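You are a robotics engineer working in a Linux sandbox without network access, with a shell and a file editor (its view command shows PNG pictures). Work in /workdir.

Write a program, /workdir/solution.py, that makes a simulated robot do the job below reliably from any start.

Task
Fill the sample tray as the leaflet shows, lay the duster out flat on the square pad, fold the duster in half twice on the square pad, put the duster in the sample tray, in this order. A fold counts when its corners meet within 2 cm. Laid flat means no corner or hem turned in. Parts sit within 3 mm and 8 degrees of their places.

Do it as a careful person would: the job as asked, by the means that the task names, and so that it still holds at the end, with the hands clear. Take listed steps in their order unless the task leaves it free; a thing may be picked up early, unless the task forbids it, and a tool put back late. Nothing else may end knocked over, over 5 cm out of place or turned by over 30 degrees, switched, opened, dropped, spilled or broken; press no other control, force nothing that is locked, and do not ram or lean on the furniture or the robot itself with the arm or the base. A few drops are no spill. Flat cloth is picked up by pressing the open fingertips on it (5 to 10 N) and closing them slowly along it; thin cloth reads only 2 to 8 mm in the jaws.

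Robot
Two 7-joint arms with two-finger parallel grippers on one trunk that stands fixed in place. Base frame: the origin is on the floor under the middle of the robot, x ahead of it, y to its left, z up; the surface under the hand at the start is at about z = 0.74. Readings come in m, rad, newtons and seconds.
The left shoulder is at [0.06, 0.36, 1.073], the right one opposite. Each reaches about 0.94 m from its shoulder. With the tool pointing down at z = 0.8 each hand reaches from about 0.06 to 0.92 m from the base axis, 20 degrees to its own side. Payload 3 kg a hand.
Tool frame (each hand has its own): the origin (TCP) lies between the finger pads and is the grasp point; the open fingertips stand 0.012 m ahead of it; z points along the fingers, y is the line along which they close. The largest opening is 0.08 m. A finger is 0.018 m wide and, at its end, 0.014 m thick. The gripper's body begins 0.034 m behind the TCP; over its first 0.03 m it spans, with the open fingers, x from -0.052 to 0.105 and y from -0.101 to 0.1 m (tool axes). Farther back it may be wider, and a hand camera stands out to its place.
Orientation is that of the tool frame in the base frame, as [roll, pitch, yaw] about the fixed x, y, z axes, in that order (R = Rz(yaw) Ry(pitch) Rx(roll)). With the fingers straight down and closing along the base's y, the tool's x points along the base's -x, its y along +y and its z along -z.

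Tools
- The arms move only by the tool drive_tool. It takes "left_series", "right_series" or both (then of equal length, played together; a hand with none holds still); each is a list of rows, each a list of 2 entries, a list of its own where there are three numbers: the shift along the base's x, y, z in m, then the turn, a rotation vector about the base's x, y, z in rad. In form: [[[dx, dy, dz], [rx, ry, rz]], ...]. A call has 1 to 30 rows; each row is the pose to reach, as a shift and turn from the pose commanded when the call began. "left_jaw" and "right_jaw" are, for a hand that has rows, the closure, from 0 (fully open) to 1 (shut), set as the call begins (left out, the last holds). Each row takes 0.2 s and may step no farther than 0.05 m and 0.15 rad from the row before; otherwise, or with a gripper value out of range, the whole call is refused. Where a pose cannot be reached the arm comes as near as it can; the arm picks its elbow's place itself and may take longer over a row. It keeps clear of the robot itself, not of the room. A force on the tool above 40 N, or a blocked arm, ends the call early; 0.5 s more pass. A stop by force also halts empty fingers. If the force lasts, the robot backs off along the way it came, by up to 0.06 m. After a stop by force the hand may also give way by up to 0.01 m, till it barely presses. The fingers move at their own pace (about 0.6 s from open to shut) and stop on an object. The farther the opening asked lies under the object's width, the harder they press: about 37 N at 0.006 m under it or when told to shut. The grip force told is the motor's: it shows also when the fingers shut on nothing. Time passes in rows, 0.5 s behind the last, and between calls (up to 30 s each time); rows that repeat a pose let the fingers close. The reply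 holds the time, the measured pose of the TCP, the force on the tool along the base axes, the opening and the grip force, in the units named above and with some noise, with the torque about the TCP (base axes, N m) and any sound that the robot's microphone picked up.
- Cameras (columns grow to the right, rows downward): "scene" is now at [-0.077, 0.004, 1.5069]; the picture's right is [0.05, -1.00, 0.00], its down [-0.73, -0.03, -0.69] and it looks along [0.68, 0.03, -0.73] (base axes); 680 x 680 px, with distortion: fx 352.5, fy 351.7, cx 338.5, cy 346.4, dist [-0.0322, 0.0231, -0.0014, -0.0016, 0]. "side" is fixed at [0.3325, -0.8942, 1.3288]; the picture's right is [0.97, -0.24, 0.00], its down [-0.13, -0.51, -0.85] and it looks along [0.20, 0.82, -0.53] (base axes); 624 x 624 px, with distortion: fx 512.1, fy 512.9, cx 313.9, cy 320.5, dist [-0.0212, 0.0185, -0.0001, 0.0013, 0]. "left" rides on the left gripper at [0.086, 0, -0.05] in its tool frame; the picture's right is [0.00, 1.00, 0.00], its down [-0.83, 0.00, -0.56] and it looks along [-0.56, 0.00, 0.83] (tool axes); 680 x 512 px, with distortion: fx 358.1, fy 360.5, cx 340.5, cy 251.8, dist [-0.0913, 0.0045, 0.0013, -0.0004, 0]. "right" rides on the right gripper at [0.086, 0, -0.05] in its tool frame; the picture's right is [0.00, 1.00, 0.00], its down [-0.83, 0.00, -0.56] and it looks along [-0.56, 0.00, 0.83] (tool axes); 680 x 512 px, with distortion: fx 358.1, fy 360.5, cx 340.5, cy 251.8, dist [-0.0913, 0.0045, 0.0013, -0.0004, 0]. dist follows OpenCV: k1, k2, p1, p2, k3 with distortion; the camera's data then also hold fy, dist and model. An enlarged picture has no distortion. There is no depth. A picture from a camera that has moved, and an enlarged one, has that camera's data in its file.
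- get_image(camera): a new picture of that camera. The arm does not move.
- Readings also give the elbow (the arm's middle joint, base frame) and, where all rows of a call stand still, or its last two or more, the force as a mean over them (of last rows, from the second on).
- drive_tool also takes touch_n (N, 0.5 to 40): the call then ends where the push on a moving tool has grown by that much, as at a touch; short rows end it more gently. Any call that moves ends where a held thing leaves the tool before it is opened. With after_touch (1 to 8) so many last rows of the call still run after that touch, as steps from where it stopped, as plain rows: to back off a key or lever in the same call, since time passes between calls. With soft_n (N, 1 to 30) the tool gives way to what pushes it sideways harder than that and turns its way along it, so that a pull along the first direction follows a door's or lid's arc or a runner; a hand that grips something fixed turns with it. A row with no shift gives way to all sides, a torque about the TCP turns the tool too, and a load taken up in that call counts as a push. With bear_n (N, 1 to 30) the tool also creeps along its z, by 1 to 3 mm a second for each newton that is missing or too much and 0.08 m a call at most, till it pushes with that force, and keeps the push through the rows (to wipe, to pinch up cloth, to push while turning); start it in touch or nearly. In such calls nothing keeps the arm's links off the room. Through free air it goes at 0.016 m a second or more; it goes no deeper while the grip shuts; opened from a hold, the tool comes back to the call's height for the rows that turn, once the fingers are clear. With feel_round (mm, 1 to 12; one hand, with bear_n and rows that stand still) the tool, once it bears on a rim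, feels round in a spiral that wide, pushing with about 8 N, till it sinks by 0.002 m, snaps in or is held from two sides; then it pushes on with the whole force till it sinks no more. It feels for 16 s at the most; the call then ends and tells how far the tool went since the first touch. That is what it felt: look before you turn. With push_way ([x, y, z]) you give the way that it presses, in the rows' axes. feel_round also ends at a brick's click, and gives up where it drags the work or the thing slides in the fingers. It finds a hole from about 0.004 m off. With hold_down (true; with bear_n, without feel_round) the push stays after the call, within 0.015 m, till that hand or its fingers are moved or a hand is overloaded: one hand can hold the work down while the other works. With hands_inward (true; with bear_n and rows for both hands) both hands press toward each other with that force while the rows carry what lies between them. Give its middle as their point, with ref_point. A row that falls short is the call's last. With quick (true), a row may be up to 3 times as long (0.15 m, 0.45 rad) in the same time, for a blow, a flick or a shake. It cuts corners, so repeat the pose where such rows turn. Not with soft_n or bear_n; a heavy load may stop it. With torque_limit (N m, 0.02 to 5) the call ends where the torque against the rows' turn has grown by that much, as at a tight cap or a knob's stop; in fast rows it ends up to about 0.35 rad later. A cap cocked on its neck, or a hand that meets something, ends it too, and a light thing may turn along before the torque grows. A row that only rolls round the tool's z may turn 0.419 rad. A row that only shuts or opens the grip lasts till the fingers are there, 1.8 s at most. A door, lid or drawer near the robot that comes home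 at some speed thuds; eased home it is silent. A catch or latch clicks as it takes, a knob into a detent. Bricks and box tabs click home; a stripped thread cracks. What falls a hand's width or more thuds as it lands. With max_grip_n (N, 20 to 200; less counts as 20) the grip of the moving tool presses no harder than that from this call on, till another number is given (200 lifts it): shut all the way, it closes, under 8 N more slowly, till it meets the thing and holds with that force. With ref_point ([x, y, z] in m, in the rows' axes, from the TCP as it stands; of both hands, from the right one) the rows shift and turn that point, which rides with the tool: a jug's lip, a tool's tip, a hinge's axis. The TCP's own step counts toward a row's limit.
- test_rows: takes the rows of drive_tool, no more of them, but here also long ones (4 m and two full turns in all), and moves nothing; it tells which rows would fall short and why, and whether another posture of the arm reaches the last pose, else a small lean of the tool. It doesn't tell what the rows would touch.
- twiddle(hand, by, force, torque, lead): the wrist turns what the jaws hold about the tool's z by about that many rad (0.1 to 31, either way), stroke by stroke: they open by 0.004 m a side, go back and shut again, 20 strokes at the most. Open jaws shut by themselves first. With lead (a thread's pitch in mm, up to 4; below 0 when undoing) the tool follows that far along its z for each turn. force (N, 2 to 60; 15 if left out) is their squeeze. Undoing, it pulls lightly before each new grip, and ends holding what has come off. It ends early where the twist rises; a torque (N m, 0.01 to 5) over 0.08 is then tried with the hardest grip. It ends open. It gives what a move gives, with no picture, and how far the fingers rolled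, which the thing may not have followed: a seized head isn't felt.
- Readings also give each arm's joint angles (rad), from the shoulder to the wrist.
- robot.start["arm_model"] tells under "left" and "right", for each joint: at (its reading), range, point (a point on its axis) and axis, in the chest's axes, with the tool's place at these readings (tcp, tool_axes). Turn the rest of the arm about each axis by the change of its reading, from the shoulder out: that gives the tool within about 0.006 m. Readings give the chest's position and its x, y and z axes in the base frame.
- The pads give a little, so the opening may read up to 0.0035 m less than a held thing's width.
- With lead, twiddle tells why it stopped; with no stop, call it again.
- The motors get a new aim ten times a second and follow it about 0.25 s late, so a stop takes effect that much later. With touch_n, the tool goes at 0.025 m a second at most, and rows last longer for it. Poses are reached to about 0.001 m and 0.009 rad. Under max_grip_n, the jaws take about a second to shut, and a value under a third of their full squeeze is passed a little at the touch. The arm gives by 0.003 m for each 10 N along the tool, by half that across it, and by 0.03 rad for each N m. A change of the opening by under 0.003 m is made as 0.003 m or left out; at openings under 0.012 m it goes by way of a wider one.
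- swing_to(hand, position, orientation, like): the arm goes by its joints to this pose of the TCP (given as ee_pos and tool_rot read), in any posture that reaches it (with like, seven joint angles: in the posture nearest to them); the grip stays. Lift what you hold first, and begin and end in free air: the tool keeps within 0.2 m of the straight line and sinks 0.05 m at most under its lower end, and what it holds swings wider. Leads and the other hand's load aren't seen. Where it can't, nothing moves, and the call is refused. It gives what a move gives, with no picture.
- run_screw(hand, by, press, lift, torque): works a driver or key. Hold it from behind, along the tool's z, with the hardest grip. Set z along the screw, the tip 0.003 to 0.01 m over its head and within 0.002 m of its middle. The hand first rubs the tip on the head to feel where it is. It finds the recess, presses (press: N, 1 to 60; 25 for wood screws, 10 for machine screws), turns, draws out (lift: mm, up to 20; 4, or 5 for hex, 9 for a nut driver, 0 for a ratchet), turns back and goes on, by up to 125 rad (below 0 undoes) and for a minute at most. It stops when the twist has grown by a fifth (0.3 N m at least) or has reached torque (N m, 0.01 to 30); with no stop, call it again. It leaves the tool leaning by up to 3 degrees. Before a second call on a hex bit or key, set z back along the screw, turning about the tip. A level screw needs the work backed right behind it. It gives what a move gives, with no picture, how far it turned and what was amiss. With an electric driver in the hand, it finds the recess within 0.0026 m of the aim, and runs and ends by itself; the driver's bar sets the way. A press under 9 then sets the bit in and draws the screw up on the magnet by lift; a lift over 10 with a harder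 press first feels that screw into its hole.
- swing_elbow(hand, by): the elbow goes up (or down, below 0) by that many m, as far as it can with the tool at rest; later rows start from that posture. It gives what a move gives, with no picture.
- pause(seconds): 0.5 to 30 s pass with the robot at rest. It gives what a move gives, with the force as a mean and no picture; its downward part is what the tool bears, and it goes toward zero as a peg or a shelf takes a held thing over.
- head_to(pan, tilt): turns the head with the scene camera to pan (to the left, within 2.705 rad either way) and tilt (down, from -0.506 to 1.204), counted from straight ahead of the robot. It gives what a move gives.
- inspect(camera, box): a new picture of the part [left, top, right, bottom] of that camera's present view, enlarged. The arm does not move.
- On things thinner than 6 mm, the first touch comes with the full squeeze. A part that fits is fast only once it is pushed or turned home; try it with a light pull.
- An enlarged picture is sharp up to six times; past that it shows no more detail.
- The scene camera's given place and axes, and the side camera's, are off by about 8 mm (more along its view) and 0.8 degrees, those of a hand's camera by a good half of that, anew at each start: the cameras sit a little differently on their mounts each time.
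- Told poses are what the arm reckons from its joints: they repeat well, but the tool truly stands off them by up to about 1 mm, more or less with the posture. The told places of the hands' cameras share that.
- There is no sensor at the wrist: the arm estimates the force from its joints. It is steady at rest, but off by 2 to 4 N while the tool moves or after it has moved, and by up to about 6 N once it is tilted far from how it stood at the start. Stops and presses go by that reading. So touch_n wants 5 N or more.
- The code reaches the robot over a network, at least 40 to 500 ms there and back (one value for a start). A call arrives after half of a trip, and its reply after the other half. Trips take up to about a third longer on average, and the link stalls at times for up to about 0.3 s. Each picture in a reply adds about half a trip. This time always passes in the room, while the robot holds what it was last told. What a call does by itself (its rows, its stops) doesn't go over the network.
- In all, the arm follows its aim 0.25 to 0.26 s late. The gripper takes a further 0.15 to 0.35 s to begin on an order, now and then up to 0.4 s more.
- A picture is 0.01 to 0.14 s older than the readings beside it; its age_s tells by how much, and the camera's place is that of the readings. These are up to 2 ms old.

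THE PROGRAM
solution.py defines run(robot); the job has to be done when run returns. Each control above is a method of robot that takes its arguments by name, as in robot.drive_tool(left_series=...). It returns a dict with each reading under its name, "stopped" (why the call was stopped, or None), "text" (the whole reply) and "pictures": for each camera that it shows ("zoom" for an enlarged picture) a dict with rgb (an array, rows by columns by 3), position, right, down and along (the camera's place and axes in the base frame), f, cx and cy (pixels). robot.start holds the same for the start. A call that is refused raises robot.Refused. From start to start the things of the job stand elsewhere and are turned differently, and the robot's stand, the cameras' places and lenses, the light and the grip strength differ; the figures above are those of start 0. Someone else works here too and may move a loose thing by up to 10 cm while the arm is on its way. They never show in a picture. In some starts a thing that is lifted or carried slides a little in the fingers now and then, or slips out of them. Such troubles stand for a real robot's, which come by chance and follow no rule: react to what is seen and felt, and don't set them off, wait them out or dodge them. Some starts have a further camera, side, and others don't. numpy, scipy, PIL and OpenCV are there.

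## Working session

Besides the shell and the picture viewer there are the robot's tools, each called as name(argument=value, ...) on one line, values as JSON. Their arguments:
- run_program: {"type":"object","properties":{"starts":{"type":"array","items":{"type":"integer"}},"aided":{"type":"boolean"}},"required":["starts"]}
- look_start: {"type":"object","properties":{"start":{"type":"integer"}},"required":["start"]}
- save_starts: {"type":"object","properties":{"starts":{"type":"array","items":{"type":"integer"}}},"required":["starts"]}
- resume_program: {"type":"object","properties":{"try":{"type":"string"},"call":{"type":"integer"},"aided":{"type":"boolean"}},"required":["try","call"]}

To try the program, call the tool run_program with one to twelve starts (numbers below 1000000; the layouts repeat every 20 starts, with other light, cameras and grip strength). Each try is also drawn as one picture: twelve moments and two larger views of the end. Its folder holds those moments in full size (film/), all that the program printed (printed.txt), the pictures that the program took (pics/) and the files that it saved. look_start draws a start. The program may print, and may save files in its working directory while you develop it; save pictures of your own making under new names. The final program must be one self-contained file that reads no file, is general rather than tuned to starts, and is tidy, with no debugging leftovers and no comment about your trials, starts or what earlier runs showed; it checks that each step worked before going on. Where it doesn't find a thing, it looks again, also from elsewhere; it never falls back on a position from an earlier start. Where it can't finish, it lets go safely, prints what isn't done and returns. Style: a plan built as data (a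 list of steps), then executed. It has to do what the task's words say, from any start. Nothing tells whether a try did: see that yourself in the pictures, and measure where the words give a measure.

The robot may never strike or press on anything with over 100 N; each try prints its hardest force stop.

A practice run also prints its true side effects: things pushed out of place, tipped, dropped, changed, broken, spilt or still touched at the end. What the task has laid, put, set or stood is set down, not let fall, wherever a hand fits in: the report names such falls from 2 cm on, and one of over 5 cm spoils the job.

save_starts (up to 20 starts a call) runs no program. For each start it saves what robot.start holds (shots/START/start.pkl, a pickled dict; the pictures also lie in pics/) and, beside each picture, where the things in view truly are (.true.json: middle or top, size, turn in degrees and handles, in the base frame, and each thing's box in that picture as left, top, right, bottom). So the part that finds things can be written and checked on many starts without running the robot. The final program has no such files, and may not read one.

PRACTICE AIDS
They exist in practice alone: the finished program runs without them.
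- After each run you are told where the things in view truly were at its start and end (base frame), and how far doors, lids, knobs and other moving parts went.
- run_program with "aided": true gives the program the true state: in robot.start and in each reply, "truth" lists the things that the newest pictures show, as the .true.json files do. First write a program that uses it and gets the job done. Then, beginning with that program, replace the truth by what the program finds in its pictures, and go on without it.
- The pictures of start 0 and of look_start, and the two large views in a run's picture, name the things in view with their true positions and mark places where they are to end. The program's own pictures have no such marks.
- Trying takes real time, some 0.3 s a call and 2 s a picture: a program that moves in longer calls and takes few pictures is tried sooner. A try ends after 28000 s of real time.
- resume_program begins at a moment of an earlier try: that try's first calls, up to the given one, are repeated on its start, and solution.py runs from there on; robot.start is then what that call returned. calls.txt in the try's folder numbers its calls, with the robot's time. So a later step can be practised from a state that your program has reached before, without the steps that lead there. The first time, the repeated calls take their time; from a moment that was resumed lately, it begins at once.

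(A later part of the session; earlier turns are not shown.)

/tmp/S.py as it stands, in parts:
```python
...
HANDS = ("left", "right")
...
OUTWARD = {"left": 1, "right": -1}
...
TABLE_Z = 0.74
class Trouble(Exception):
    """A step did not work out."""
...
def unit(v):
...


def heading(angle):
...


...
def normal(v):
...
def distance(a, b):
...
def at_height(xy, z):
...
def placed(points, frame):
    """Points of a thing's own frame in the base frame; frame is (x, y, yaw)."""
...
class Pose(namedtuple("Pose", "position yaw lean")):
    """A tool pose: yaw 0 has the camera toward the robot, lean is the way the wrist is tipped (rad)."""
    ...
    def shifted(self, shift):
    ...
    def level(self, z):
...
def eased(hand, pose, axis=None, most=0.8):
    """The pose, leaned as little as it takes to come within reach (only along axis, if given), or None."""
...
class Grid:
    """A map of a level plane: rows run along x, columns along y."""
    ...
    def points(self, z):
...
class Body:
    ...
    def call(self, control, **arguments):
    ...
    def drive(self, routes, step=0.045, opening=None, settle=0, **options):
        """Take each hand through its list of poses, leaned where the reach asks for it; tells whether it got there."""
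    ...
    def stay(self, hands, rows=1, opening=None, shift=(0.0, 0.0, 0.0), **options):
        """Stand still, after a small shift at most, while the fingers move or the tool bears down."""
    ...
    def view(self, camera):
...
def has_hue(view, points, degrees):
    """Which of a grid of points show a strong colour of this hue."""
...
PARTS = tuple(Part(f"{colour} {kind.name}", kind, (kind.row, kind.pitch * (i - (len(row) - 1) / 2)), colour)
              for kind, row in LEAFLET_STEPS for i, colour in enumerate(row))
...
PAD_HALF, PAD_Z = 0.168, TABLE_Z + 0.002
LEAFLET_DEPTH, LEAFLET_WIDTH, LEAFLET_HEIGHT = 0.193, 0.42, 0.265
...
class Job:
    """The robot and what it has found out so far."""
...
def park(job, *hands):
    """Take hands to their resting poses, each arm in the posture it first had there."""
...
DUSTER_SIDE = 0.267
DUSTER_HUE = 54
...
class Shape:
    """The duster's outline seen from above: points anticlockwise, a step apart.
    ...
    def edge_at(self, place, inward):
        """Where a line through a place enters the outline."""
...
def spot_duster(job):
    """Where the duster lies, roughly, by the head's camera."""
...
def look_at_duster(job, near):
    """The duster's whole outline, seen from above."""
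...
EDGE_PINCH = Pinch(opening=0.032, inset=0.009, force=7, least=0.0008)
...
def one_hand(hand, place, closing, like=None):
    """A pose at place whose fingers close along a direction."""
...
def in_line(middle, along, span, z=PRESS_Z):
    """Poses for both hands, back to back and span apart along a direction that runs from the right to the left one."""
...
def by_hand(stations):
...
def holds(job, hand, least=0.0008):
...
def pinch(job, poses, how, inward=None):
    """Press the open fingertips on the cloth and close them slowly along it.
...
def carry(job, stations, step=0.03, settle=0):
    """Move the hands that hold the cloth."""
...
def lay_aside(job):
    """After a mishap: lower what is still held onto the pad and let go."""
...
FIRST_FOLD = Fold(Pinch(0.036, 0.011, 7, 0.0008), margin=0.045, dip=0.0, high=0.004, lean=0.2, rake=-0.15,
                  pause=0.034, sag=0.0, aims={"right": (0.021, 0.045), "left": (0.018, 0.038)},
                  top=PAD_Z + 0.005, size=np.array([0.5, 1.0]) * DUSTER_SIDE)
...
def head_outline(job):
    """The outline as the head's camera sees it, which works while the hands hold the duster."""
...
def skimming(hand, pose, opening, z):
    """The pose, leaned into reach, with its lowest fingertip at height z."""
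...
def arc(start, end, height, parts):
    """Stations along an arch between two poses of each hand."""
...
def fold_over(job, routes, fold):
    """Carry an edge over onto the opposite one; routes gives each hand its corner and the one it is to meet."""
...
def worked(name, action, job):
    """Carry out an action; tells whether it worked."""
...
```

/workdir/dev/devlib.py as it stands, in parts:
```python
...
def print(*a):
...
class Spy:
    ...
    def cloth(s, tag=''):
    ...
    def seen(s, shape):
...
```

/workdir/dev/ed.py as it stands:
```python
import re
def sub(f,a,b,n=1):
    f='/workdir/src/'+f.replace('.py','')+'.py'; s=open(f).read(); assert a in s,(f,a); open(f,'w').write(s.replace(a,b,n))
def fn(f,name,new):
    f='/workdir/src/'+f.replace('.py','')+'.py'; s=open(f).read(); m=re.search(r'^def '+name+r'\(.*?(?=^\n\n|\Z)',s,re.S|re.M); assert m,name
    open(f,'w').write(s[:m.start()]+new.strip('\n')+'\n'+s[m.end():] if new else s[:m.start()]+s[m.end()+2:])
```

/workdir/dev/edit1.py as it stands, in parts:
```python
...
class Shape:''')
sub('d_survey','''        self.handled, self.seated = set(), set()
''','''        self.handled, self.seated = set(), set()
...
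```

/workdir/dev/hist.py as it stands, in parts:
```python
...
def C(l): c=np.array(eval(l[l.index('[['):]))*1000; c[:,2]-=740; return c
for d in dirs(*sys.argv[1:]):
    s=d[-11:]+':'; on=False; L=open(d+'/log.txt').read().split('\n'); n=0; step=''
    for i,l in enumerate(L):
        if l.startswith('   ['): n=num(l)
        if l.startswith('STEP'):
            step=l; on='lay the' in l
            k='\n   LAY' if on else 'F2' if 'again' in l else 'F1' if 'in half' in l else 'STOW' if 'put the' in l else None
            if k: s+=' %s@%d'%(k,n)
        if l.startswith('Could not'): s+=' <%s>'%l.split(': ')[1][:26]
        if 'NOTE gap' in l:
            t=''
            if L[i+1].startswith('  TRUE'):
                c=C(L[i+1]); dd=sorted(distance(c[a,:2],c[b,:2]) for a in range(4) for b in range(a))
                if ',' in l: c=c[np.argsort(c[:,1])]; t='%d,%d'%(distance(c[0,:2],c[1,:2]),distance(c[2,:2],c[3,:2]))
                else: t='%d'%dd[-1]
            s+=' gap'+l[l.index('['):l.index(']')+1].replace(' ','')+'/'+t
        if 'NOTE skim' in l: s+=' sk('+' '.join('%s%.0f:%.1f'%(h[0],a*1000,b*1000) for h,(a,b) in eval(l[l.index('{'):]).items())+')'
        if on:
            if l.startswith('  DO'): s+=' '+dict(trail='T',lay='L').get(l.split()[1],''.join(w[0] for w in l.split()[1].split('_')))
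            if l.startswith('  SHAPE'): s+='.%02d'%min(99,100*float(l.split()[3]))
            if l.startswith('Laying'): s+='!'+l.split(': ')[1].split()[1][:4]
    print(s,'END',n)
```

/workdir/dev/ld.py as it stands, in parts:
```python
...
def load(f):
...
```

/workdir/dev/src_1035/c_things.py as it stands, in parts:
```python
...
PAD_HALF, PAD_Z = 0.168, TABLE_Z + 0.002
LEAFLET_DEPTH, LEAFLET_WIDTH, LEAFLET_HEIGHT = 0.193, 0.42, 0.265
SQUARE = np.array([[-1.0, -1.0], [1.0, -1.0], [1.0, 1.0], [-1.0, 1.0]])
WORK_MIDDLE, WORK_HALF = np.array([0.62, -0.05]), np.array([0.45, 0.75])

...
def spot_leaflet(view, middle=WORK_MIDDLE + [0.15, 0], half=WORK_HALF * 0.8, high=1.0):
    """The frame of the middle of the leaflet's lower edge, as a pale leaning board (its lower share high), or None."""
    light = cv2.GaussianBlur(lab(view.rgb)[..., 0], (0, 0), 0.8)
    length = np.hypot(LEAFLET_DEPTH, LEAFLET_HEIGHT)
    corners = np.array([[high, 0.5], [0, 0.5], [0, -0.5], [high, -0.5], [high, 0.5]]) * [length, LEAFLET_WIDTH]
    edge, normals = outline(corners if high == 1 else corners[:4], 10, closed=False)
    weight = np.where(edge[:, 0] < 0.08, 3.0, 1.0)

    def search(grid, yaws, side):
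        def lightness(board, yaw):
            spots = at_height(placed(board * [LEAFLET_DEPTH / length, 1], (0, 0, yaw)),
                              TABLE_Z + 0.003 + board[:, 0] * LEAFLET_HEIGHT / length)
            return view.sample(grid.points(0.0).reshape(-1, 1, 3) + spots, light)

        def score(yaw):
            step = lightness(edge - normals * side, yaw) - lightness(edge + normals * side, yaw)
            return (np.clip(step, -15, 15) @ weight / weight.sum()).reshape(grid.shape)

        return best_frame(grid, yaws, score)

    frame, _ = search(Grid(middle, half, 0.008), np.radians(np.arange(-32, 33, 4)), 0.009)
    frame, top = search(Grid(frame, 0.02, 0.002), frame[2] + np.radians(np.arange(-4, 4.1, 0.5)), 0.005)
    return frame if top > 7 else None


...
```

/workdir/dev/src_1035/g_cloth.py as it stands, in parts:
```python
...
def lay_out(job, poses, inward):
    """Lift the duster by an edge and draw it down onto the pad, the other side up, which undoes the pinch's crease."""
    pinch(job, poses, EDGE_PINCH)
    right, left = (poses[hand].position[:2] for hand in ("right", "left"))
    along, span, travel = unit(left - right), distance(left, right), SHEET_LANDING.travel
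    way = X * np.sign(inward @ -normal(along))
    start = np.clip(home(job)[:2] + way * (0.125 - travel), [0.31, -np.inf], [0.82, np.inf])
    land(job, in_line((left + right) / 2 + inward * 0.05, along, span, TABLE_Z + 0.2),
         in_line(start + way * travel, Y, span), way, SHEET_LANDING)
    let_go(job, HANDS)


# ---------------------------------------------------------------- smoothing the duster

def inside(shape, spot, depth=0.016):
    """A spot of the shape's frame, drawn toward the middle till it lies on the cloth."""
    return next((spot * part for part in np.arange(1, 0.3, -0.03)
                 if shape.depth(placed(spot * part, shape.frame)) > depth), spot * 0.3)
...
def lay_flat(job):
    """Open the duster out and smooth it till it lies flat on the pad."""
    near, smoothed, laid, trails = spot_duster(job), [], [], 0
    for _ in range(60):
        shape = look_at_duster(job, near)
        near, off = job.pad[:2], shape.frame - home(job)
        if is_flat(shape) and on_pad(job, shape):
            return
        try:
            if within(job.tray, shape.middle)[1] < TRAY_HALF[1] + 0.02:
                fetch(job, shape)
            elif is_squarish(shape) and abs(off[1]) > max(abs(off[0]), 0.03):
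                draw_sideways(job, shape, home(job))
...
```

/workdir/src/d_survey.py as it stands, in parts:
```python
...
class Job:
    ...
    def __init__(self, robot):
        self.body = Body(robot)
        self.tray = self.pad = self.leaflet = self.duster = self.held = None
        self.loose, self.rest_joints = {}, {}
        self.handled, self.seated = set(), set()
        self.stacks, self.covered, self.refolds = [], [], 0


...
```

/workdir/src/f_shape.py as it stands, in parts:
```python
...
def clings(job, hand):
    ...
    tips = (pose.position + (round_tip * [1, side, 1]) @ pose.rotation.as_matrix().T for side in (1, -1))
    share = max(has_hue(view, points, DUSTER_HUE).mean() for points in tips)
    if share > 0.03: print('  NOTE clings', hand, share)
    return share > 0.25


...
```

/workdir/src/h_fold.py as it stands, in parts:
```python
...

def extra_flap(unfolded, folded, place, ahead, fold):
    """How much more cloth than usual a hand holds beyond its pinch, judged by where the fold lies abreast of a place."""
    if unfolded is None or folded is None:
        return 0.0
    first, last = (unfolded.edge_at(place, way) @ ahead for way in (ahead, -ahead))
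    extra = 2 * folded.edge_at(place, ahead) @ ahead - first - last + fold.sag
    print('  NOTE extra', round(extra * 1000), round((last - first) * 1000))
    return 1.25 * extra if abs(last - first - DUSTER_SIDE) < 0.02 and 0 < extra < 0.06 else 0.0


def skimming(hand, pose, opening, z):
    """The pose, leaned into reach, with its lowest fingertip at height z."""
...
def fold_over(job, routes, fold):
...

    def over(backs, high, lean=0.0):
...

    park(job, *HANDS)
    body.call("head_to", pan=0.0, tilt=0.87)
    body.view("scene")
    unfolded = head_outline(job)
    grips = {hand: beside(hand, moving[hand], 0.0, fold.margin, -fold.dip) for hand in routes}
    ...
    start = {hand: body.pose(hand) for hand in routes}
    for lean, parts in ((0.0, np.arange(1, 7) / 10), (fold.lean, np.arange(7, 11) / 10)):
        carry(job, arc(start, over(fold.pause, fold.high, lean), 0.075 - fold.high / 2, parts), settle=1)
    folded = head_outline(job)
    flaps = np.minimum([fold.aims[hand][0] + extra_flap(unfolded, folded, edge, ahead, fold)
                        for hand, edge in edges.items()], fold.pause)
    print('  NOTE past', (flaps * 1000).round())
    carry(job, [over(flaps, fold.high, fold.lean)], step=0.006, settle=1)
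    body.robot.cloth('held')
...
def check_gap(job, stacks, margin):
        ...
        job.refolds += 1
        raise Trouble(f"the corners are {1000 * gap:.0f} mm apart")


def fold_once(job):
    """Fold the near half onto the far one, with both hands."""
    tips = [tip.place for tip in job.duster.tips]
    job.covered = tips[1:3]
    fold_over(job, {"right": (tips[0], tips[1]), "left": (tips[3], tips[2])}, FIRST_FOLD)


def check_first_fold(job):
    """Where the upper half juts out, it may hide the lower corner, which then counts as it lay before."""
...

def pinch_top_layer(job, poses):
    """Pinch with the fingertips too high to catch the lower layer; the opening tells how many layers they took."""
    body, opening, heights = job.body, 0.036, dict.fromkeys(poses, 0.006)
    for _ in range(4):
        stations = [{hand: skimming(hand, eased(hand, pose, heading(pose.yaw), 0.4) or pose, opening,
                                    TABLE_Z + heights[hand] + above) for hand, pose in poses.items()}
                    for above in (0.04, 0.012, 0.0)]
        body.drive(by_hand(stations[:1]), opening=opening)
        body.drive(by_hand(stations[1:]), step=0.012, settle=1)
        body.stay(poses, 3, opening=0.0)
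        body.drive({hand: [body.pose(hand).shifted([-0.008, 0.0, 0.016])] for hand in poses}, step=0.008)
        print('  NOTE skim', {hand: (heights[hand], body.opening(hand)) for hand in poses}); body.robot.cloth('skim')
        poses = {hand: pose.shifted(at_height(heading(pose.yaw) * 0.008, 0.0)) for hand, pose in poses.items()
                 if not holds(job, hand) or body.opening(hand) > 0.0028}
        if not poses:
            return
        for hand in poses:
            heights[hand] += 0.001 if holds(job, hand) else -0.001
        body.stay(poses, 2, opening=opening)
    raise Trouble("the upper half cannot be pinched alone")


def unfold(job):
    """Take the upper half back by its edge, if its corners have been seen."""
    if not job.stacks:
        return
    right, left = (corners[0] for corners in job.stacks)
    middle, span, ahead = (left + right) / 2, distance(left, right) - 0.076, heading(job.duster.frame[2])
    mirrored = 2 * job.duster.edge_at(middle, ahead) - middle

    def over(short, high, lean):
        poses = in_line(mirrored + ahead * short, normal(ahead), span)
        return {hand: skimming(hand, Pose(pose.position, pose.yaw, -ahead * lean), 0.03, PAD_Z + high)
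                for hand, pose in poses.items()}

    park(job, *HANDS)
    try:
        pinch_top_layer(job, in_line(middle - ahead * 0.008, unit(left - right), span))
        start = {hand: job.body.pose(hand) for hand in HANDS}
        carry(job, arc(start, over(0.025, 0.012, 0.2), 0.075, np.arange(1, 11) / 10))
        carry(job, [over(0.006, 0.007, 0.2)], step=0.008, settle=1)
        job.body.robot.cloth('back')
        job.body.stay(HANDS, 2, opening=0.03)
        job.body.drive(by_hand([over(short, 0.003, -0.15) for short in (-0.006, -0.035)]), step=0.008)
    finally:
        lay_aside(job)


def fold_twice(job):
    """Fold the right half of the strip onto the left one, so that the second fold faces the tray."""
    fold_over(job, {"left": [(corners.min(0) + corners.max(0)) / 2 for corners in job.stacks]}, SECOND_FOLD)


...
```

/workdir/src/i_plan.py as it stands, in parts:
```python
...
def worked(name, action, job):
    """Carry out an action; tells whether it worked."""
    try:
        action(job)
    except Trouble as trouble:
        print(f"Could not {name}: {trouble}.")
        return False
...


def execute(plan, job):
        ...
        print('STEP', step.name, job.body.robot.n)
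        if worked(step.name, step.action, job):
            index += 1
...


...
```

```bash
cd /workdir/dev; cp -r ../src src_1130; cat > ed90.py <<'E'
from ed import *
fn('h_fold','extra_flap','''
def extra_flap(unfolded, folded, place, ahead, fold):
    """How much more cloth than usual a hand holds beyond its pinch, judged by where the fold lies abreast of it."""
    if unfolded is None or folded is None:
        return 0.0
    first, last = (unfolded.edge_at(place, way) @ ahead for way in (ahead, -ahead))
    extra = 2 * folded.edge_at(place, ahead) @ ahead - first - last + fold.sag
    print('  NOTE extra', round(extra * 1000), round((last - first) * 1000))
    plausible = abs(last - first - DUSTER_SIDE) < 0.02 and extra < 0.06
    return np.clip(2 * (extra - 0.002), 0.0, 0.024) if plausible else 0.0
''')
sub('h_fold','''    park(job, *HANDS)
    body.call("head_to", pan=0.0, tilt=0.87)
    body.view("scene")
    unfolded''','''    def swing(backs, tenths, lean=0.0):
        carry(job, arc(start, over(backs, fold.high, lean), 0.075 - fold.high / 2, np.array(tenths) / 10), settle=1)

    park(job, *HANDS)
    body.call("head_to", pan=0.0, tilt=0.87)
    body.view("scene")
    unfolded''')
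sub('h_fold','''    for lean, parts in ((0.0, np.arange(1, 7) / 10), (fold.lean, np.arange(7, 11) / 10)):
        carry(job, arc(start, over(fold.pause, fold.high, lean), 0.075 - fold.high / 2, parts), settle=1)
    folded = head_outline(job)
    flaps = np.minimum([fold.aims[hand][0] + extra_flap(unfolded, folded, edge, ahead, fold)
                        for hand, edge in edges.items()], fold.pause)
    print('  NOTE past', (flaps * 1000).round())
''','''    swing(fold.pause, range(1, 7))
    swing(fold.pause, range(7, 11), fold.lean)
    folded = head_outline(job)
    flaps = np.array([fold.aims[hand][0] + extra_flap(unfolded, folded, edge, ahead, fold)
                      for hand, edge in edges.items()])
    print('  NOTE past', (flaps * 1000).round())
    if flaps.max() > fold.pause + 0.004:
        # The fold has rolled too far already, and only lifting the layer off takes it back.
        swing(fold.pause, range(9, 1, -1))
        swing(np.maximum(flaps, fold.pause), range(3, 7))
        swing(np.maximum(flaps, fold.pause), range(7, 11), fold.lean)
''')
fn('h_fold','fold_once','''
def fold_once(job):
    """Fold the near half onto the far one, with both hands."""
    tips = [tip.place for tip in job.duster.tips]
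    job.covered = tips[1:3]
    aims = {hand: np.add(aim, job.allowances.get(hand, 0.0)) for hand, aim in FIRST_FOLD.aims.items()}
    fold_over(job, {"right": (tips[0], tips[1]), "left": (tips[3], tips[2])}, FIRST_FOLD._replace(aims=aims))
''')
fn('h_fold','pinch_top_layer','''
def pinch_top_layer(job, poses):
    """Pinch with the fingertips too high for the lower layer; gives the hands whose opening shows a single one."""
    body, opening, heights = job.body, 0.036, dict.fromkeys(poses, 0.006)
    for inward in (0.0, 0.025, 0.012, -0.01):
        spots = {hand: poses[hand].shifted(at_height(heading(poses[hand].yaw) * inward, 0.0)) for hand in heights}
        stations = [{hand: skimming(hand, eased(hand, pose, heading(pose.yaw), 0.4) or pose, opening,
                                    TABLE_Z + heights[hand] + above) for hand, pose in spots.items()}
                    for above in (0.04, 0.012, 0.0)]
        body.drive(by_hand(stations[:1]), opening=opening)
        body.drive(by_hand(stations[1:]), step=0.012, settle=1)
        body.stay(spots, 3, opening=0.0)
        body.drive({hand: [body.pose(hand).shifted([-0.008, 0.0, 0.016])] for hand in spots}, step=0.008)
        print('  NOTE skim', {hand: (heights[hand], body.opening(hand)) for hand in spots})
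        body.robot.cloth('skim')
        heights = {hand: height + (0.0005 if holds(job, hand) else -0.001) for hand, height in heights.items()
                   if not holds(job, hand) or body.opening(hand) > 0.00215}
        if not heights:
            break
        body.stay(heights, 2, opening=opening)
    if len(heights) == len(poses):
        raise Trouble("the upper half cannot be pinched alone")
    park(job, *heights)
    return [hand for hand in poses if hand not in heights]


def allow_for_misses(job):
    """Shift the aims of the next first fold by how far the corners missed each other."""
    for hand, corners in zip(("right", "left"), job.stacks):
        miss = max(corners[0] - corners, key=np.linalg.norm) * [1, OUTWARD[hand]]
        if np.linalg.norm(miss) > 0.011:
            job.allowances[hand] = job.allowances.get(hand, 0.0) + np.clip(miss, -0.02, 0.02) * [0.8, 0.5]
''')
fn('h_fold','unfold','''
def unfold(job):
    """Take the upper half back by its edge, if its corners have been seen."""
    if not job.stacks:
        return
    body, ahead = job.body, heading(job.duster.frame[2])
    right, left = (corners[0] for corners in job.stacks)
    middle = (left + right) / 2
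    mirrored = 2 * job.duster.edge_at(middle, ahead) - middle

    def over(short, high, lean):
        spots = {hand: pose.position[:2] + ahead * ((mirrored - pose.position[:2]) @ ahead + short)
                 for hand, pose in start.items()}
        return {hand: skimming(hand, Pose(at_height(spot, PAD_Z), yaws[hand], -ahead * lean), 0.03, PAD_Z + high)
                for hand, spot in spots.items()}

    allow_for_misses(job)
    park(job, *HANDS)
    yaws = {hand: pose.yaw for hand, pose in in_line(middle, normal(ahead), 0.0).items()}
    try:
        hands = pinch_top_layer(job, in_line(middle - ahead * 0.008, unit(left - right), distance(left, right) - 0.076))
        start = {hand: body.pose(hand) for hand in hands}
        carry(job, arc(start, over(0.025, 0.012, 0.2), 0.075, np.arange(1, 11) / 10))
        carry(job, [over(0.006, 0.007, 0.2)], step=0.008, settle=1)
        body.robot.cloth('back')
        body.stay(hands, 2, opening=0.03)
        body.drive(by_hand([over(short, 0.003, -0.15) for short in (-0.006, -0.035)]), step=0.008)
    finally:
        lay_aside(job)
''')
sub('d_survey','self.stacks, self.covered, self.refolds = [], [], 0','self.stacks, self.covered, self.allowances, self.refolds = [], [], {}, 0')
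sub('g_cloth','''    pinch(job, poses, EDGE_PINCH)
    right, left''','''    pinch(job, poses, EDGE_PINCH)
    job.allowances = {}
    right, left''')
sub('g_cloth','spot_duster(job), [], [], 0','spot_duster(job), [], [0.0], 0')
E
python3 ed90.py; grep -n "clock" ../src/*.py | head
```

```text
../src/c_things.py:32:    """Points along the sides of an anticlockwise polygon, with their outward normals."""
../src/f_shape.py:17:    """The cells round a patch, anticlockwise."""
../src/f_shape.py:24:    """The duster's outline seen from above: points anticlockwise, a step apart.
```

```bash
cd /workdir/dev; cat > ed91.py <<'E'
from ed import *
sub('g_cloth','''    for _ in range(60):
        shape = look_at_duster(job, near)''','''    while job.body.readings["clock"] < GIVE_UP_TIME:
        shape = look_at_duster(job, near)''')
sub('g_cloth','''# ---------------------------------------------------------------- smoothing the duster
''','''# ---------------------------------------------------------------- smoothing the duster

GIVE_UP_TIME = 50 * 60

''')
sub('f_shape','''    share = max(has_hue(view, points, DUSTER_HUE).mean() for points in tips)
    if share > 0.03: print('  NOTE clings', hand, share)
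    return share > 0.25''','''    return any(has_hue(view, points, DUSTER_HUE).mean() > 0.25 for points in tips)''')
E
python3 ed91.py; cat > final.py <<'E'
import re,glob,ast,sys
s=''
for f in sorted(glob.glob('/workdir/src/*.py')):
    t=open(f).read().strip('\n')
    t='\n'.join(l for l in t.split('\n') if not re.match(r"\s*(print\('(  [A-Z]|STEP)|(job\.)?body\.robot\.(seen|cloth)\()",l))
    s+=t+'\n\n\n'
s=s.rstrip('\n')+'\n'
open(sys.argv[1] if len(sys.argv)>1 else '/tmp/F.py','w').write(s)
tree=ast.parse(s)
for i,l in enumerate(s.split('\n'),1):
    if len(l)>120: print('LONG',i,len(l),l)
    if l.rstrip()!=l: print('WS',i)
if '\n\n\n\n' in s: print('blank lines')
names=[n.id for n in ast.walk(tree) if isinstance(n,ast.Name) and isinstance(n.ctx,ast.Load)]+[n.attr for n in ast.walk(tree) if isinstance(n,ast.Attribute) and isinstance(n.ctx,ast.Load)]
for n in ast.walk(tree):
    if isinstance(n,(ast.FunctionDef,ast.ClassDef)) and n.name not in names and not n.name.startswith('__'): print('UNUSED def',n.name)
    if isinstance(n,ast.Attribute) and isinstance(n.ctx,ast.Store) and n.attr not in names: print('UNUSED attr',n.attr)
    if isinstance(n,ast.FunctionDef):
        loads={m.id for m in ast.walk(n) if isinstance(m,ast.Name) and isinstance(m.ctx,ast.Load)}
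        st={m.id for m in ast.walk(n) if isinstance(m,ast.Name) and isinstance(m.ctx,ast.Store)}|{a.arg for a in n.args.args}
        for x in st-loads-{'_','self','cls'}: print('UNUSED local',n.name,x)
for n in tree.body:
    if isinstance(n,ast.Assign):
        for m in ast.walk(n):
            if isinstance(m,ast.Name) and isinstance(m.ctx,ast.Store) and m.id not in names: print('UNUSED const',m.id)
import builtins,symtable
top=symtable.symtable(s,'s','exec'); G={x.get_name() for x in top.get_symbols() if x.is_assigned() or x.is_imported() or x.is_namespace()}
def walk(t):
    for x in t.get_symbols():
        if x.is_global() and x.is_referenced() and x.get_name() not in G and not hasattr(builtins,x.get_name()): print('UNDEFINED',t.get_name(),x.get_name())
    for c in t.get_children(): walk(c)
walk(top)
print(len(s.split('\n')),'lines;', [l.strip() for l in s.split('\n') if 'print(' in l or 'robot.' in l])
E
python3 final.py
```

```text
LONG 740 121             found += [(part, place, votes[tuple(index)]) for part in PARTS if (part.kind, part.colour) == (kind, colour)]
LONG 762 122     """A map round the middle of a lens's head: above 0 just inside the lens's outline in a view, below 0 just outside."""
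LONG 852 123     before = ((points[..., 2] - TABLE_Z) * LEAFLET_DEPTH - deep * LEAFLET_HEIGHT) / np.hypot(LEAFLET_DEPTH, LEAFLET_HEIGHT)
LONG 1259 121         raised = {hand: Pose(at_height(body.pose(hand).position, TABLE_Z + 0.28), body.pose(hand).yaw) for hand in hands}
LONG 1405 122     if not (job.body.drive(by_hand(stations[:1]), opening=opening) and job.body.drive(by_hand(stations[1:]), step=0.017)):
LONG 1538 121     return [one_hand("right", tip.place + tip.inward * 0.018, closing, np.pi / 2) for closing in (normal(tip.inward), X)]
LONG 1546 127     return [one_hand("right", shape.points[i] + shape.inward(i) * EDGE_PINCH.inset, shape.inward(i), np.pi / 2) for i in spots]
LONG 1550 123     """Take the trail's far end too, stretch the duster between the hands and lay it down so that a hem faces the robot."""
LONG 1655 128         edge = placed(axis * way * shape.half + normal(axis) * share * (shape.half @ np.abs(normal(axis)) - 0.062), shape.frame)
2069 lines; ['self.readings = dict(robot.start)', 'self.pictures = dict(robot.start["pictures"])', 'except self.robot.Refused as refusal:', '"""Take the trail\'s far end too, stretch the duster between the hands and lay it down so that a hem faces the robot."""', 'print("Laying the duster out:", trouble)', 'print(f"Could not {name}: {trouble}.")', 'print("Not done: " + "; ".join(step.name for step in undone) + "." if undone else "The job is done.")']
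```

```bash
cd /workdir/dev; cat > ed92.py <<'E'
from ed import *
sub('e_parts','''            found += [(part, place, votes[tuple(index)]) for part in PARTS if (part.kind, part.colour) == (kind, colour)]''',
'''            found += [(part, place, votes[tuple(index)])
                      for part in PARTS if (part.kind, part.colour) == (kind, colour)]''')
sub('e_parts','''"""A map round the middle of a lens's head: above 0 just inside the lens's outline in a view, below 0 just outside."""''',
'''"""A map round a lens's head: above 0 just inside the lens's outline in a view, below 0 just outside."""''')
sub('e_parts','''    before = ((points[..., 2] - TABLE_Z) * LEAFLET_DEPTH - deep * LEAFLET_HEIGHT) / np.hypot(LEAFLET_DEPTH, LEAFLET_HEIGHT)
''','''    before = ((points[..., 2] - TABLE_Z) * LEAFLET_DEPTH - deep * LEAFLET_HEIGHT) / LEAFLET_LENGTH
''')
sub('c_things','''LEAFLET_DEPTH, LEAFLET_WIDTH, LEAFLET_HEIGHT = 0.193, 0.42, 0.265
''','''LEAFLET_DEPTH, LEAFLET_WIDTH, LEAFLET_HEIGHT = 0.193, 0.42, 0.265
LEAFLET_LENGTH = np.hypot(LEAFLET_DEPTH, LEAFLET_HEIGHT)
''')
sub('c_things','''    length = np.hypot(LEAFLET_DEPTH, LEAFLET_HEIGHT)
''','')
sub('c_things','* [length, LEAFLET_WIDTH]','* [LEAFLET_LENGTH, LEAFLET_WIDTH]')
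sub('c_things','LEAFLET_DEPTH / length','LEAFLET_DEPTH / LEAFLET_LENGTH')
sub('c_things','LEAFLET_HEIGHT / length','LEAFLET_HEIGHT / LEAFLET_LENGTH')
sub('f_shape','''        raised = {hand: Pose(at_height(body.pose(hand).position, TABLE_Z + 0.28), body.pose(hand).yaw) for hand in hands}
''','''        raised = {hand: Pose(body.pose(hand).position, body.pose(hand).yaw).level(TABLE_Z + 0.28) for hand in hands}
''')
sub('g_cloth','''    if not (job.body.drive(by_hand(stations[:1]), opening=opening) and job.body.drive(by_hand(stations[1:]), step=0.017)):
''','''    if not (job.body.drive(by_hand(stations[:1]), opening=opening)
            and job.body.drive(by_hand(stations[1:]), step=0.017)):
''')
sub('g_cloth','''    return [one_hand("right", tip.place + tip.inward * 0.018, closing, np.pi / 2) for closing in (normal(tip.inward), X)]''',
'''    place = tip.place + tip.inward * 0.018
    return [one_hand("right", place, closing, np.pi / 2) for closing in (normal(tip.inward), X)]''')
sub('g_cloth','''    return [one_hand("right", shape.points[i] + shape.inward(i) * EDGE_PINCH.inset, shape.inward(i), np.pi / 2) for i in spots]''',
'''    return [one_hand("right", shape.points[i] + shape.inward(i) * EDGE_PINCH.inset, shape.inward(i), np.pi / 2)
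            for i in spots]''')
sub('g_cloth','''"""Take the trail's far end too, stretch the duster between the hands and lay it down so that a hem faces the robot."""''',
'''"""Take the trail's far end too, stretch the duster between the hands and lay it down with a hem in front."""''')
sub('g_cloth','''        edge = placed(axis * way * shape.half + normal(axis) * share * (shape.half @ np.abs(normal(axis)) - 0.062), shape.frame)
''','''        aside = normal(axis) * share * (shape.half @ np.abs(normal(axis)) - 0.062)
        edge = placed(axis * way * shape.half + aside, shape.frame)
''')
sub('h_fold','''        raise Trouble(f"the corners are {1000 * gap:.0f} mm apart")
''','''        raise Trouble(f"the corners are {1000 * gap:.0f} mm apart")
    print(f"The corners meet within {1000 * gap:.0f} mm.")
''')
sub('i_plan','''    except Trouble as trouble:
        print(f"Could not''','''    except (Trouble, ValueError, IndexError, cv2.error) as trouble:
        print(f"Could not''')
sub('i_plan','''"""Carry out an action; tells whether it worked."""''','''"""Carry out an action; tells whether it worked, which it has not if a picture made no sense."""''')
sub('i_plan','''        if worked(step.name, step.action, job):''','''        print(f"At {job.body.readings['clock']:.0f} s: {step.name}.")
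        if worked(step.name, step.action, job):''')
sub('g_cloth','print("Laying the duster out:", trouble)','print(f"Trying anew, as {trouble}.")')
E
python3 ed92.py; python3 final.py; sed -i "s/l.startswith('Laying')/l.startswith('Trying')/; s/l.split(': ')\[1\].split()\[1\]\[:4\]/l.split()[4][:4]/" hist.py; cd /workdir; python3 - <<'E'
import pickle
s=pickle.load(open('/workdir/shots/'+sorted(__import__('os').listdir('/workdir/shots'))[0]+'/start.pkl','rb')); print([k for k in s]); print(s['clock'])
E
sed -n '/^def unfold/,/^def fold_twice/p' /tmp/F.py; ls runs/071_start134 | head -20; head -c 1500 runs/071_start134/calls.txt; cat runs/071_start134/printed.txt | head
```

```text
2076 lines; ['self.readings = dict(robot.start)', 'self.pictures = dict(robot.start["pictures"])', 'except self.robot.Refused as refusal:', 'print(f"Trying anew, as {trouble}.")', 'print(f"The corners meet within {1000 * gap:.0f} mm.")', 'print(f"Could not {name}: {trouble}.")', 'print(f"At {job.body.readings[\'clock\']:.0f} s: {step.name}.")', 'print("Not done: " + "; ".join(step.name for step in undone) + "." if undone else "The job is done.")']
['stopped', 'text', 'clock', 'left_ee_pos', 'left_tool_rot', 'left_wrist_force', 'left_wrist_torque', 'left_opening', 'left_finger_force', 'left_joint angles', 'left_elbow', 'right_ee_pos', 'right_tool_rot', 'right_wrist_force', 'right_wrist_torque', 'right_opening', 'right_finger_force', 'right_joint angles', 'right_elbow', 'chest position', 'chest axes', 'head pan, tilt', 'pictures', 'arm_model']
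0.0
def unfold(job):
    """Take the upper half back by its edge, if its corners have been seen."""
    if not job.stacks:
        return
    body, ahead = job.body, heading(job.duster.frame[2])
    right, left = (corners[0] for corners in job.stacks)
    middle = (left + right) / 2
    mirrored = 2 * job.duster.edge_at(middle, ahead) - middle

    def over(short, high, lean):
        spots = {hand: pose.position[:2] + ahead * ((mirrored - pose.position[:2]) @ ahead + short)
                 for hand, pose in start.items()}
        return {hand: skimming(hand, Pose(at_height(spot, PAD_Z), yaws[hand], -ahead * lean), 0.03, PAD_Z + high)
                for hand, spot in spots.items()}

    allow_for_misses(job)
    park(job, *HANDS)
    yaws = {hand: pose.yaw for hand, pose in in_line(middle, normal(ahead), 0.0).items()}
    try:
        hands = pinch_top_layer(job, in_line(middle - ahead * 0.008, unit(left - right), distance(left, right) - 0.076))
        start = {hand: body.pose(hand) for hand in hands}
        carry(job, arc(start, over(0.025, 0.012, 0.2), 0.075, np.arange(1, 11) / 10))
        carry(job, [over(0.006, 0.007, 0.2)], step=0.008, settle=1)
        body.stay(hands, 2, opening=0.03)
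        body.drive(by_hand([over(short, 0.003, -0.15) for short in (-0.006, -0.035)]), step=0.008)
    finally:
        lay_aside(job)


def fold_twice(job):
calls.txt
film
film.png
joints.txt
log.txt
p003.pkl
p005.pkl
p007.pkl
p009.pkl
p011.pkl
p013.pkl
p017.pkl
p019.pkl
p021.pkl
p023.pkl
p026.pkl
p028.pkl
p037.pkl
p050.pkl
p051.pkl
1 3.0 s drive_tool
2 4.5 s head_to
3 4.9 s get_image
4 12.5 s drive_tool
5 12.9 s get_image
6 16.3 s drive_tool
7 16.7 s get_image
8 18.7 s drive_tool
9 19.1 s get_image
10 23.2 s drive_tool
11 23.6 s get_image
12 27.9 s drive_tool
13 28.3 s get_image
14 32.2 s drive_tool
15 33.6 s swing_to
16 37.3 s drive_tool
17 37.7 s get_image
18 40.8 s drive_tool
19 41.2 s get_image
20 45.3 s drive_tool
21 45.7 s get_image
22 48.0 s drive_tool
23 48.4 s get_image
24 52.5 s drive_tool
25 53.9 s head_to
26 54.2 s get_image
27 58.0 s drive_tool
28 58.4 s get_image
29 61.1 s drive_tool
30 63.7 s drive_tool
31 66.0 s drive_tool
32 67.9 s drive_tool
33 69.4 s drive_tool
34 75.3 s drive_tool
35 80.6 s drive_tool
36 83.5 s drive_tool
37 83.9 s get_image
38 86.6 s drive_tool
39 88.3 s drive_tool
40 90.6 s drive_tool
41 93.7 s drive_tool
42 95.2 s drive_tool
43 98.2 s drive_tool
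44 101.1 s drive_tool
45 103.0 s drive_tool
46 108.6 s drive_tool
47 111.1 s drive_tool
48 112.9 s drive_tool
49 114.9 s drive_tool
50 115.3 s get_image
51 115.9 s get_image
52 119.6 s drive_tool
53 120.0 s get_image
54 122.8 s drive_tool
55 124.5 s drive_tool
56 126.8 s drive_tool
57 128.7 s drive_tool
58 130.2 s drive_tool
59 135.8 s drive_tool
60 141.1 s drive_tool
61 144.0 s drive_tool
62 144.4 s get_image
63 150.8 s drive_tool
64 151.9 s drive_tool
65 153.8 s drive_tool
66 154.2 s get_image
67 157.3 s drive_tool
68 157.7 s get_image
69 160.7 s drive_tool
70 162.6 s swing_to
71 165.4 s drive_tool
72 167.1 s drive_tool
```

```bash
cd /workdir/dev; cat > mock.py <<'E'
import pickle,glob,sys,os
import numpy as np
exec(open('/tmp/F.py').read())
st=pickle.load(open(sorted(glob.glob('/workdir/shots/*/start.pkl'))[0],'rb'))
class Fake:
    class Refused(Exception): pass
    def __init__(s): s.start=st; s.r={k:v for k,v in st.items()}; s.grab={'left':[0.0018],'right':[0.0018]}; s.n=0
    def drive_tool(s,**k):
        s.n+=1; out=''
        for h in HANDS:
            if h+'_series' in k:
                rows=k[h+'_series']; assert 1<=len(rows)<=30
                a=np.array([[[0,0,0],[0,0,0]]]+rows,float); assert np.linalg.norm(np.diff(a[:,0],axis=0),axis=1).max()<=0.05
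                d,t=rows[-1]; s.r[h+'_ee_pos']=list(np.add(s.r[h+'_ee_pos'],d)); s.r[h+'_tool_rot']=list((Rotation.from_rotvec(t)*Rotation.from_euler('xyz',s.r[h+'_tool_rot'])).as_euler('xyz'))
                j=k.get(h+'_jaw')
                if j is not None:
                    if j<1: s.r[h+'_opening']=(1-j)*0.08
                    elif s.r[h+'_opening']>0.005: s.r[h+'_opening']=s.grab[h].pop(0) if len(s.grab[h])>1 else s.grab[h][0]
                out+=f" {h[0]}x{len(rows)} {np.round(np.array(s.r[h+'_ee_pos'])*1000-[0,0,740]).astype(int)} o{s.r[h+'_opening']*1000:.1f}"
        print(s.n,out); s.r['stopped']=None; return dict(s.r)
    def head_to(s,**k): return dict(s.r)
    def get_image(s,**k): return dict(s.r)
    def swing_to(s,**k): return dict(s.r)
def mk(size,mid):
    g=Grid(mid,0.3,0.001); p=g.points(0)[...,:2]; return Shape(None,(np.abs(p-mid)<np.array(size)/2).all(-1),g)
f=Fake(); job=Job(f); job.pad=np.array([0.56,0.1,0.0]); job.tray=np.array([0.56,-0.235,0]); job.leaflet=np.array([0.85,-0.3,0])
job.duster=mk((0.267,0.267),job.pad[:2])
head_outline=lambda job: None
ex=[0.02,0.0]; extra_flap=lambda *a: ex.pop(0) if ex else 0.0
fold_once(job)
job.duster=mk((0.14,0.267),job.pad[:2]+[0.065,0])
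job.stacks=[np.array([[0.715,-0.02],[0.694,-0.033]]),np.array([[0.695,0.235],[0.694,0.233]])]
f.grab={'left':[0.0018],'right':[0.0026]}
print('unfold'); unfold(job); print(job.allowances)
f.grab={'left':[0.0,0.0018],'right':[0.0026,0.0018]}
job.duster=mk((0.267,0.267),job.pad[:2]); print('again'); fold_once(job)
E
python3 mock.py
```

```text
1  lx10 [380 600 290] o80.0 rx10 [ 380 -600  290] o80.0
2  lx15 [438 188  67] o36.0 rx15 [438  12  67] o36.0
3  lx4 [438 188  22] o36.0 rx4 [438  12  22] o36.0
4  lx7 [438 188  22] o36.0 rx7 [438  12  22] o36.0
5  lx2 [440 188  22] o31.2 rx2 [440  12  22] o31.2
6  lx2 [443 188  22] o26.4 rx2 [443  12  22] o26.4
7  lx2 [445 188  22] o21.6 rx2 [445  12  22] o21.6
8  lx2 [448 188  22] o16.8 rx2 [448  12  22] o16.8
9  lx2 [450 188  22] o12.0 rx2 [450  12  22] o12.0
10  lx2 [454 188  22] o1.8 rx2 [454  12  22] o1.8
11  lx3 [454 188  34] o1.8 rx3 [454  12  34] o1.8
12  lx7 [583 192  97] o1.8 rx7 [583  12  97] o1.8
13  lx6 [659 195  29] o1.8 rx6 [659  12  29] o1.8
14  lx10 [484 189  75] o1.8 rx10 [484  12  75] o1.8
15  lx5 [583 192  97] o1.8 rx5 [578  12  97] o1.8
16  lx6 [659 195  29] o1.8 rx6 [652  12  29] o1.8
17  lx4 [675 195  29] o1.8 rx4 [652  12  29] o1.8
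18  lx2 [675 195  29] o30.0 rx2 [652  12  29] o30.0
19  lx10 [713 195  25] o30.0 rx10 [713  12  25] o30.0
20  lx1 [713 195  60] o30.0 rx1 [713  12  60] o30.0
21  lx2 [641 205  66] o1.8 rx2 [641  -5  66] o1.8
22  lx5 [671 205  21] o1.8 rx5 [671  -5  21] o1.8
23  lx7 [671 205  21] o1.8 rx7 [671  -5  21] o1.8
24  lx2 [671 205  80] o1.8 rx2 [671  -5  80] o1.8
unfold
25  lx2 [671 205 130] o1.8 rx2 [671  -5 130] o1.8
26  lx16 [380 600 290] o80.0 rx16 [ 380 -600  290] o80.0
27  lx17 [690 197  58] o36.0 rx17 [704  18  58] o36.0
28  lx6 [690 197  18] o36.0 rx6 [704  18  18] o36.0
29  lx3 [690 197  18] o1.8 rx3 [704  18  18] o2.6
30  lx3 [682 197  34] o1.8 rx3 [696  18  34] o2.6
31  rx2 [696  18  34] o36.0
32  rx1 [702  43  58] o36.0
33  rx6 [702  43  18] o36.0
34  rx3 [702  43  18] o2.6
35  rx3 [694  43  34] o2.6
36  rx2 [694  43  34] o36.0
37  rx1 [703  30  59] o36.0
38  rx6 [703  30  19] o36.0
39  rx3 [703  30  19] o2.6
40  rx3 [695  30  35] o2.6
41  rx2 [695  30  35] o36.0
42  rx1 [705   8  60] o36.0
43  rx6 [705   8  20] o36.0
44  rx3 [705   8  20] o2.6
45  rx3 [697   8  36] o2.6
46  rx2 [697   8  36] o36.0
47  rx3 [697   8 130] o36.0
48  rx16 [ 380 -600  290] o80.0
49  lx17 [430 197  32] o1.8
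50  lx4 [411 197  27] o1.8
51  lx2 [411 197  27] o30.0
52  lx7 [370 197  21] o30.0
53  lx1 [370 197  60] o30.0
{'right': array([ 0.016 , -0.0065])}
again
54  lx2 [370 197 130] o30.0
55  lx10 [380 600 290] o80.0
56  lx15 [438 188  67] o36.0 rx15 [438  12  67] o36.0
57  lx4 [438 188  22] o36.0 rx4 [438  12  22] o36.0
58  lx7 [438 188  22] o36.0 rx7 [438  12  22] o36.0
59  lx2 [440 188  22] o31.2 rx2 [440  12  22] o31.2
60  lx2 [443 188  22] o26.4 rx2 [443  12  22] o26.4
61  lx2 [445 188  22] o21.6 rx2 [445  12  22] o21.6
62  lx2 [448 188  22] o16.8 rx2 [448  12  22] o16.8
63  lx2 [450 188  22] o12.0 rx2 [450  12  22] o12.0
64  lx2 [454 188  22] o0.0 rx2 [454  12  22] o2.6
65  lx3 [454 188  34] o0.0 rx3 [454  12  34] o2.6Traceback (most recent call last):
  File "/workdir/dev/mock.py", line 36, in <module>
    job.duster=mk((0.267,0.267),job.pad[:2]); print('again'); fold_once(job)
                                                              ~~~~~~~~~^^^^^
  File "<string>", line 1877, in fold_once
  File "<string>", line 1835, in fold_over
  File "<string>", line 1429, in pinch
Trouble: the pinch did not take the cloth
```

```bash
cd /workdir/dev; python3 final.py /workdir/solution.py | head -3; cp /workdir/solution.py /workdir/dev/final_1135.py; cp -r ../src src_1135
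```

```text
2076 lines; ['self.readings = dict(robot.start)', 'self.pictures = dict(robot.start["pictures"])', 'except self.robot.Refused as refusal:', 'print(f"Trying anew, as {trouble}.")', 'print(f"The corners meet within {1000 * gap:.0f} mm.")', 'print(f"Could not {name}: {trouble}.")', 'print(f"At {job.body.readings[\'clock\']:.0f} s: {step.name}.")', 'print("Not done: " + "; ".join(step.name for step in undone) + "." if undone else "The job is done.")']
```

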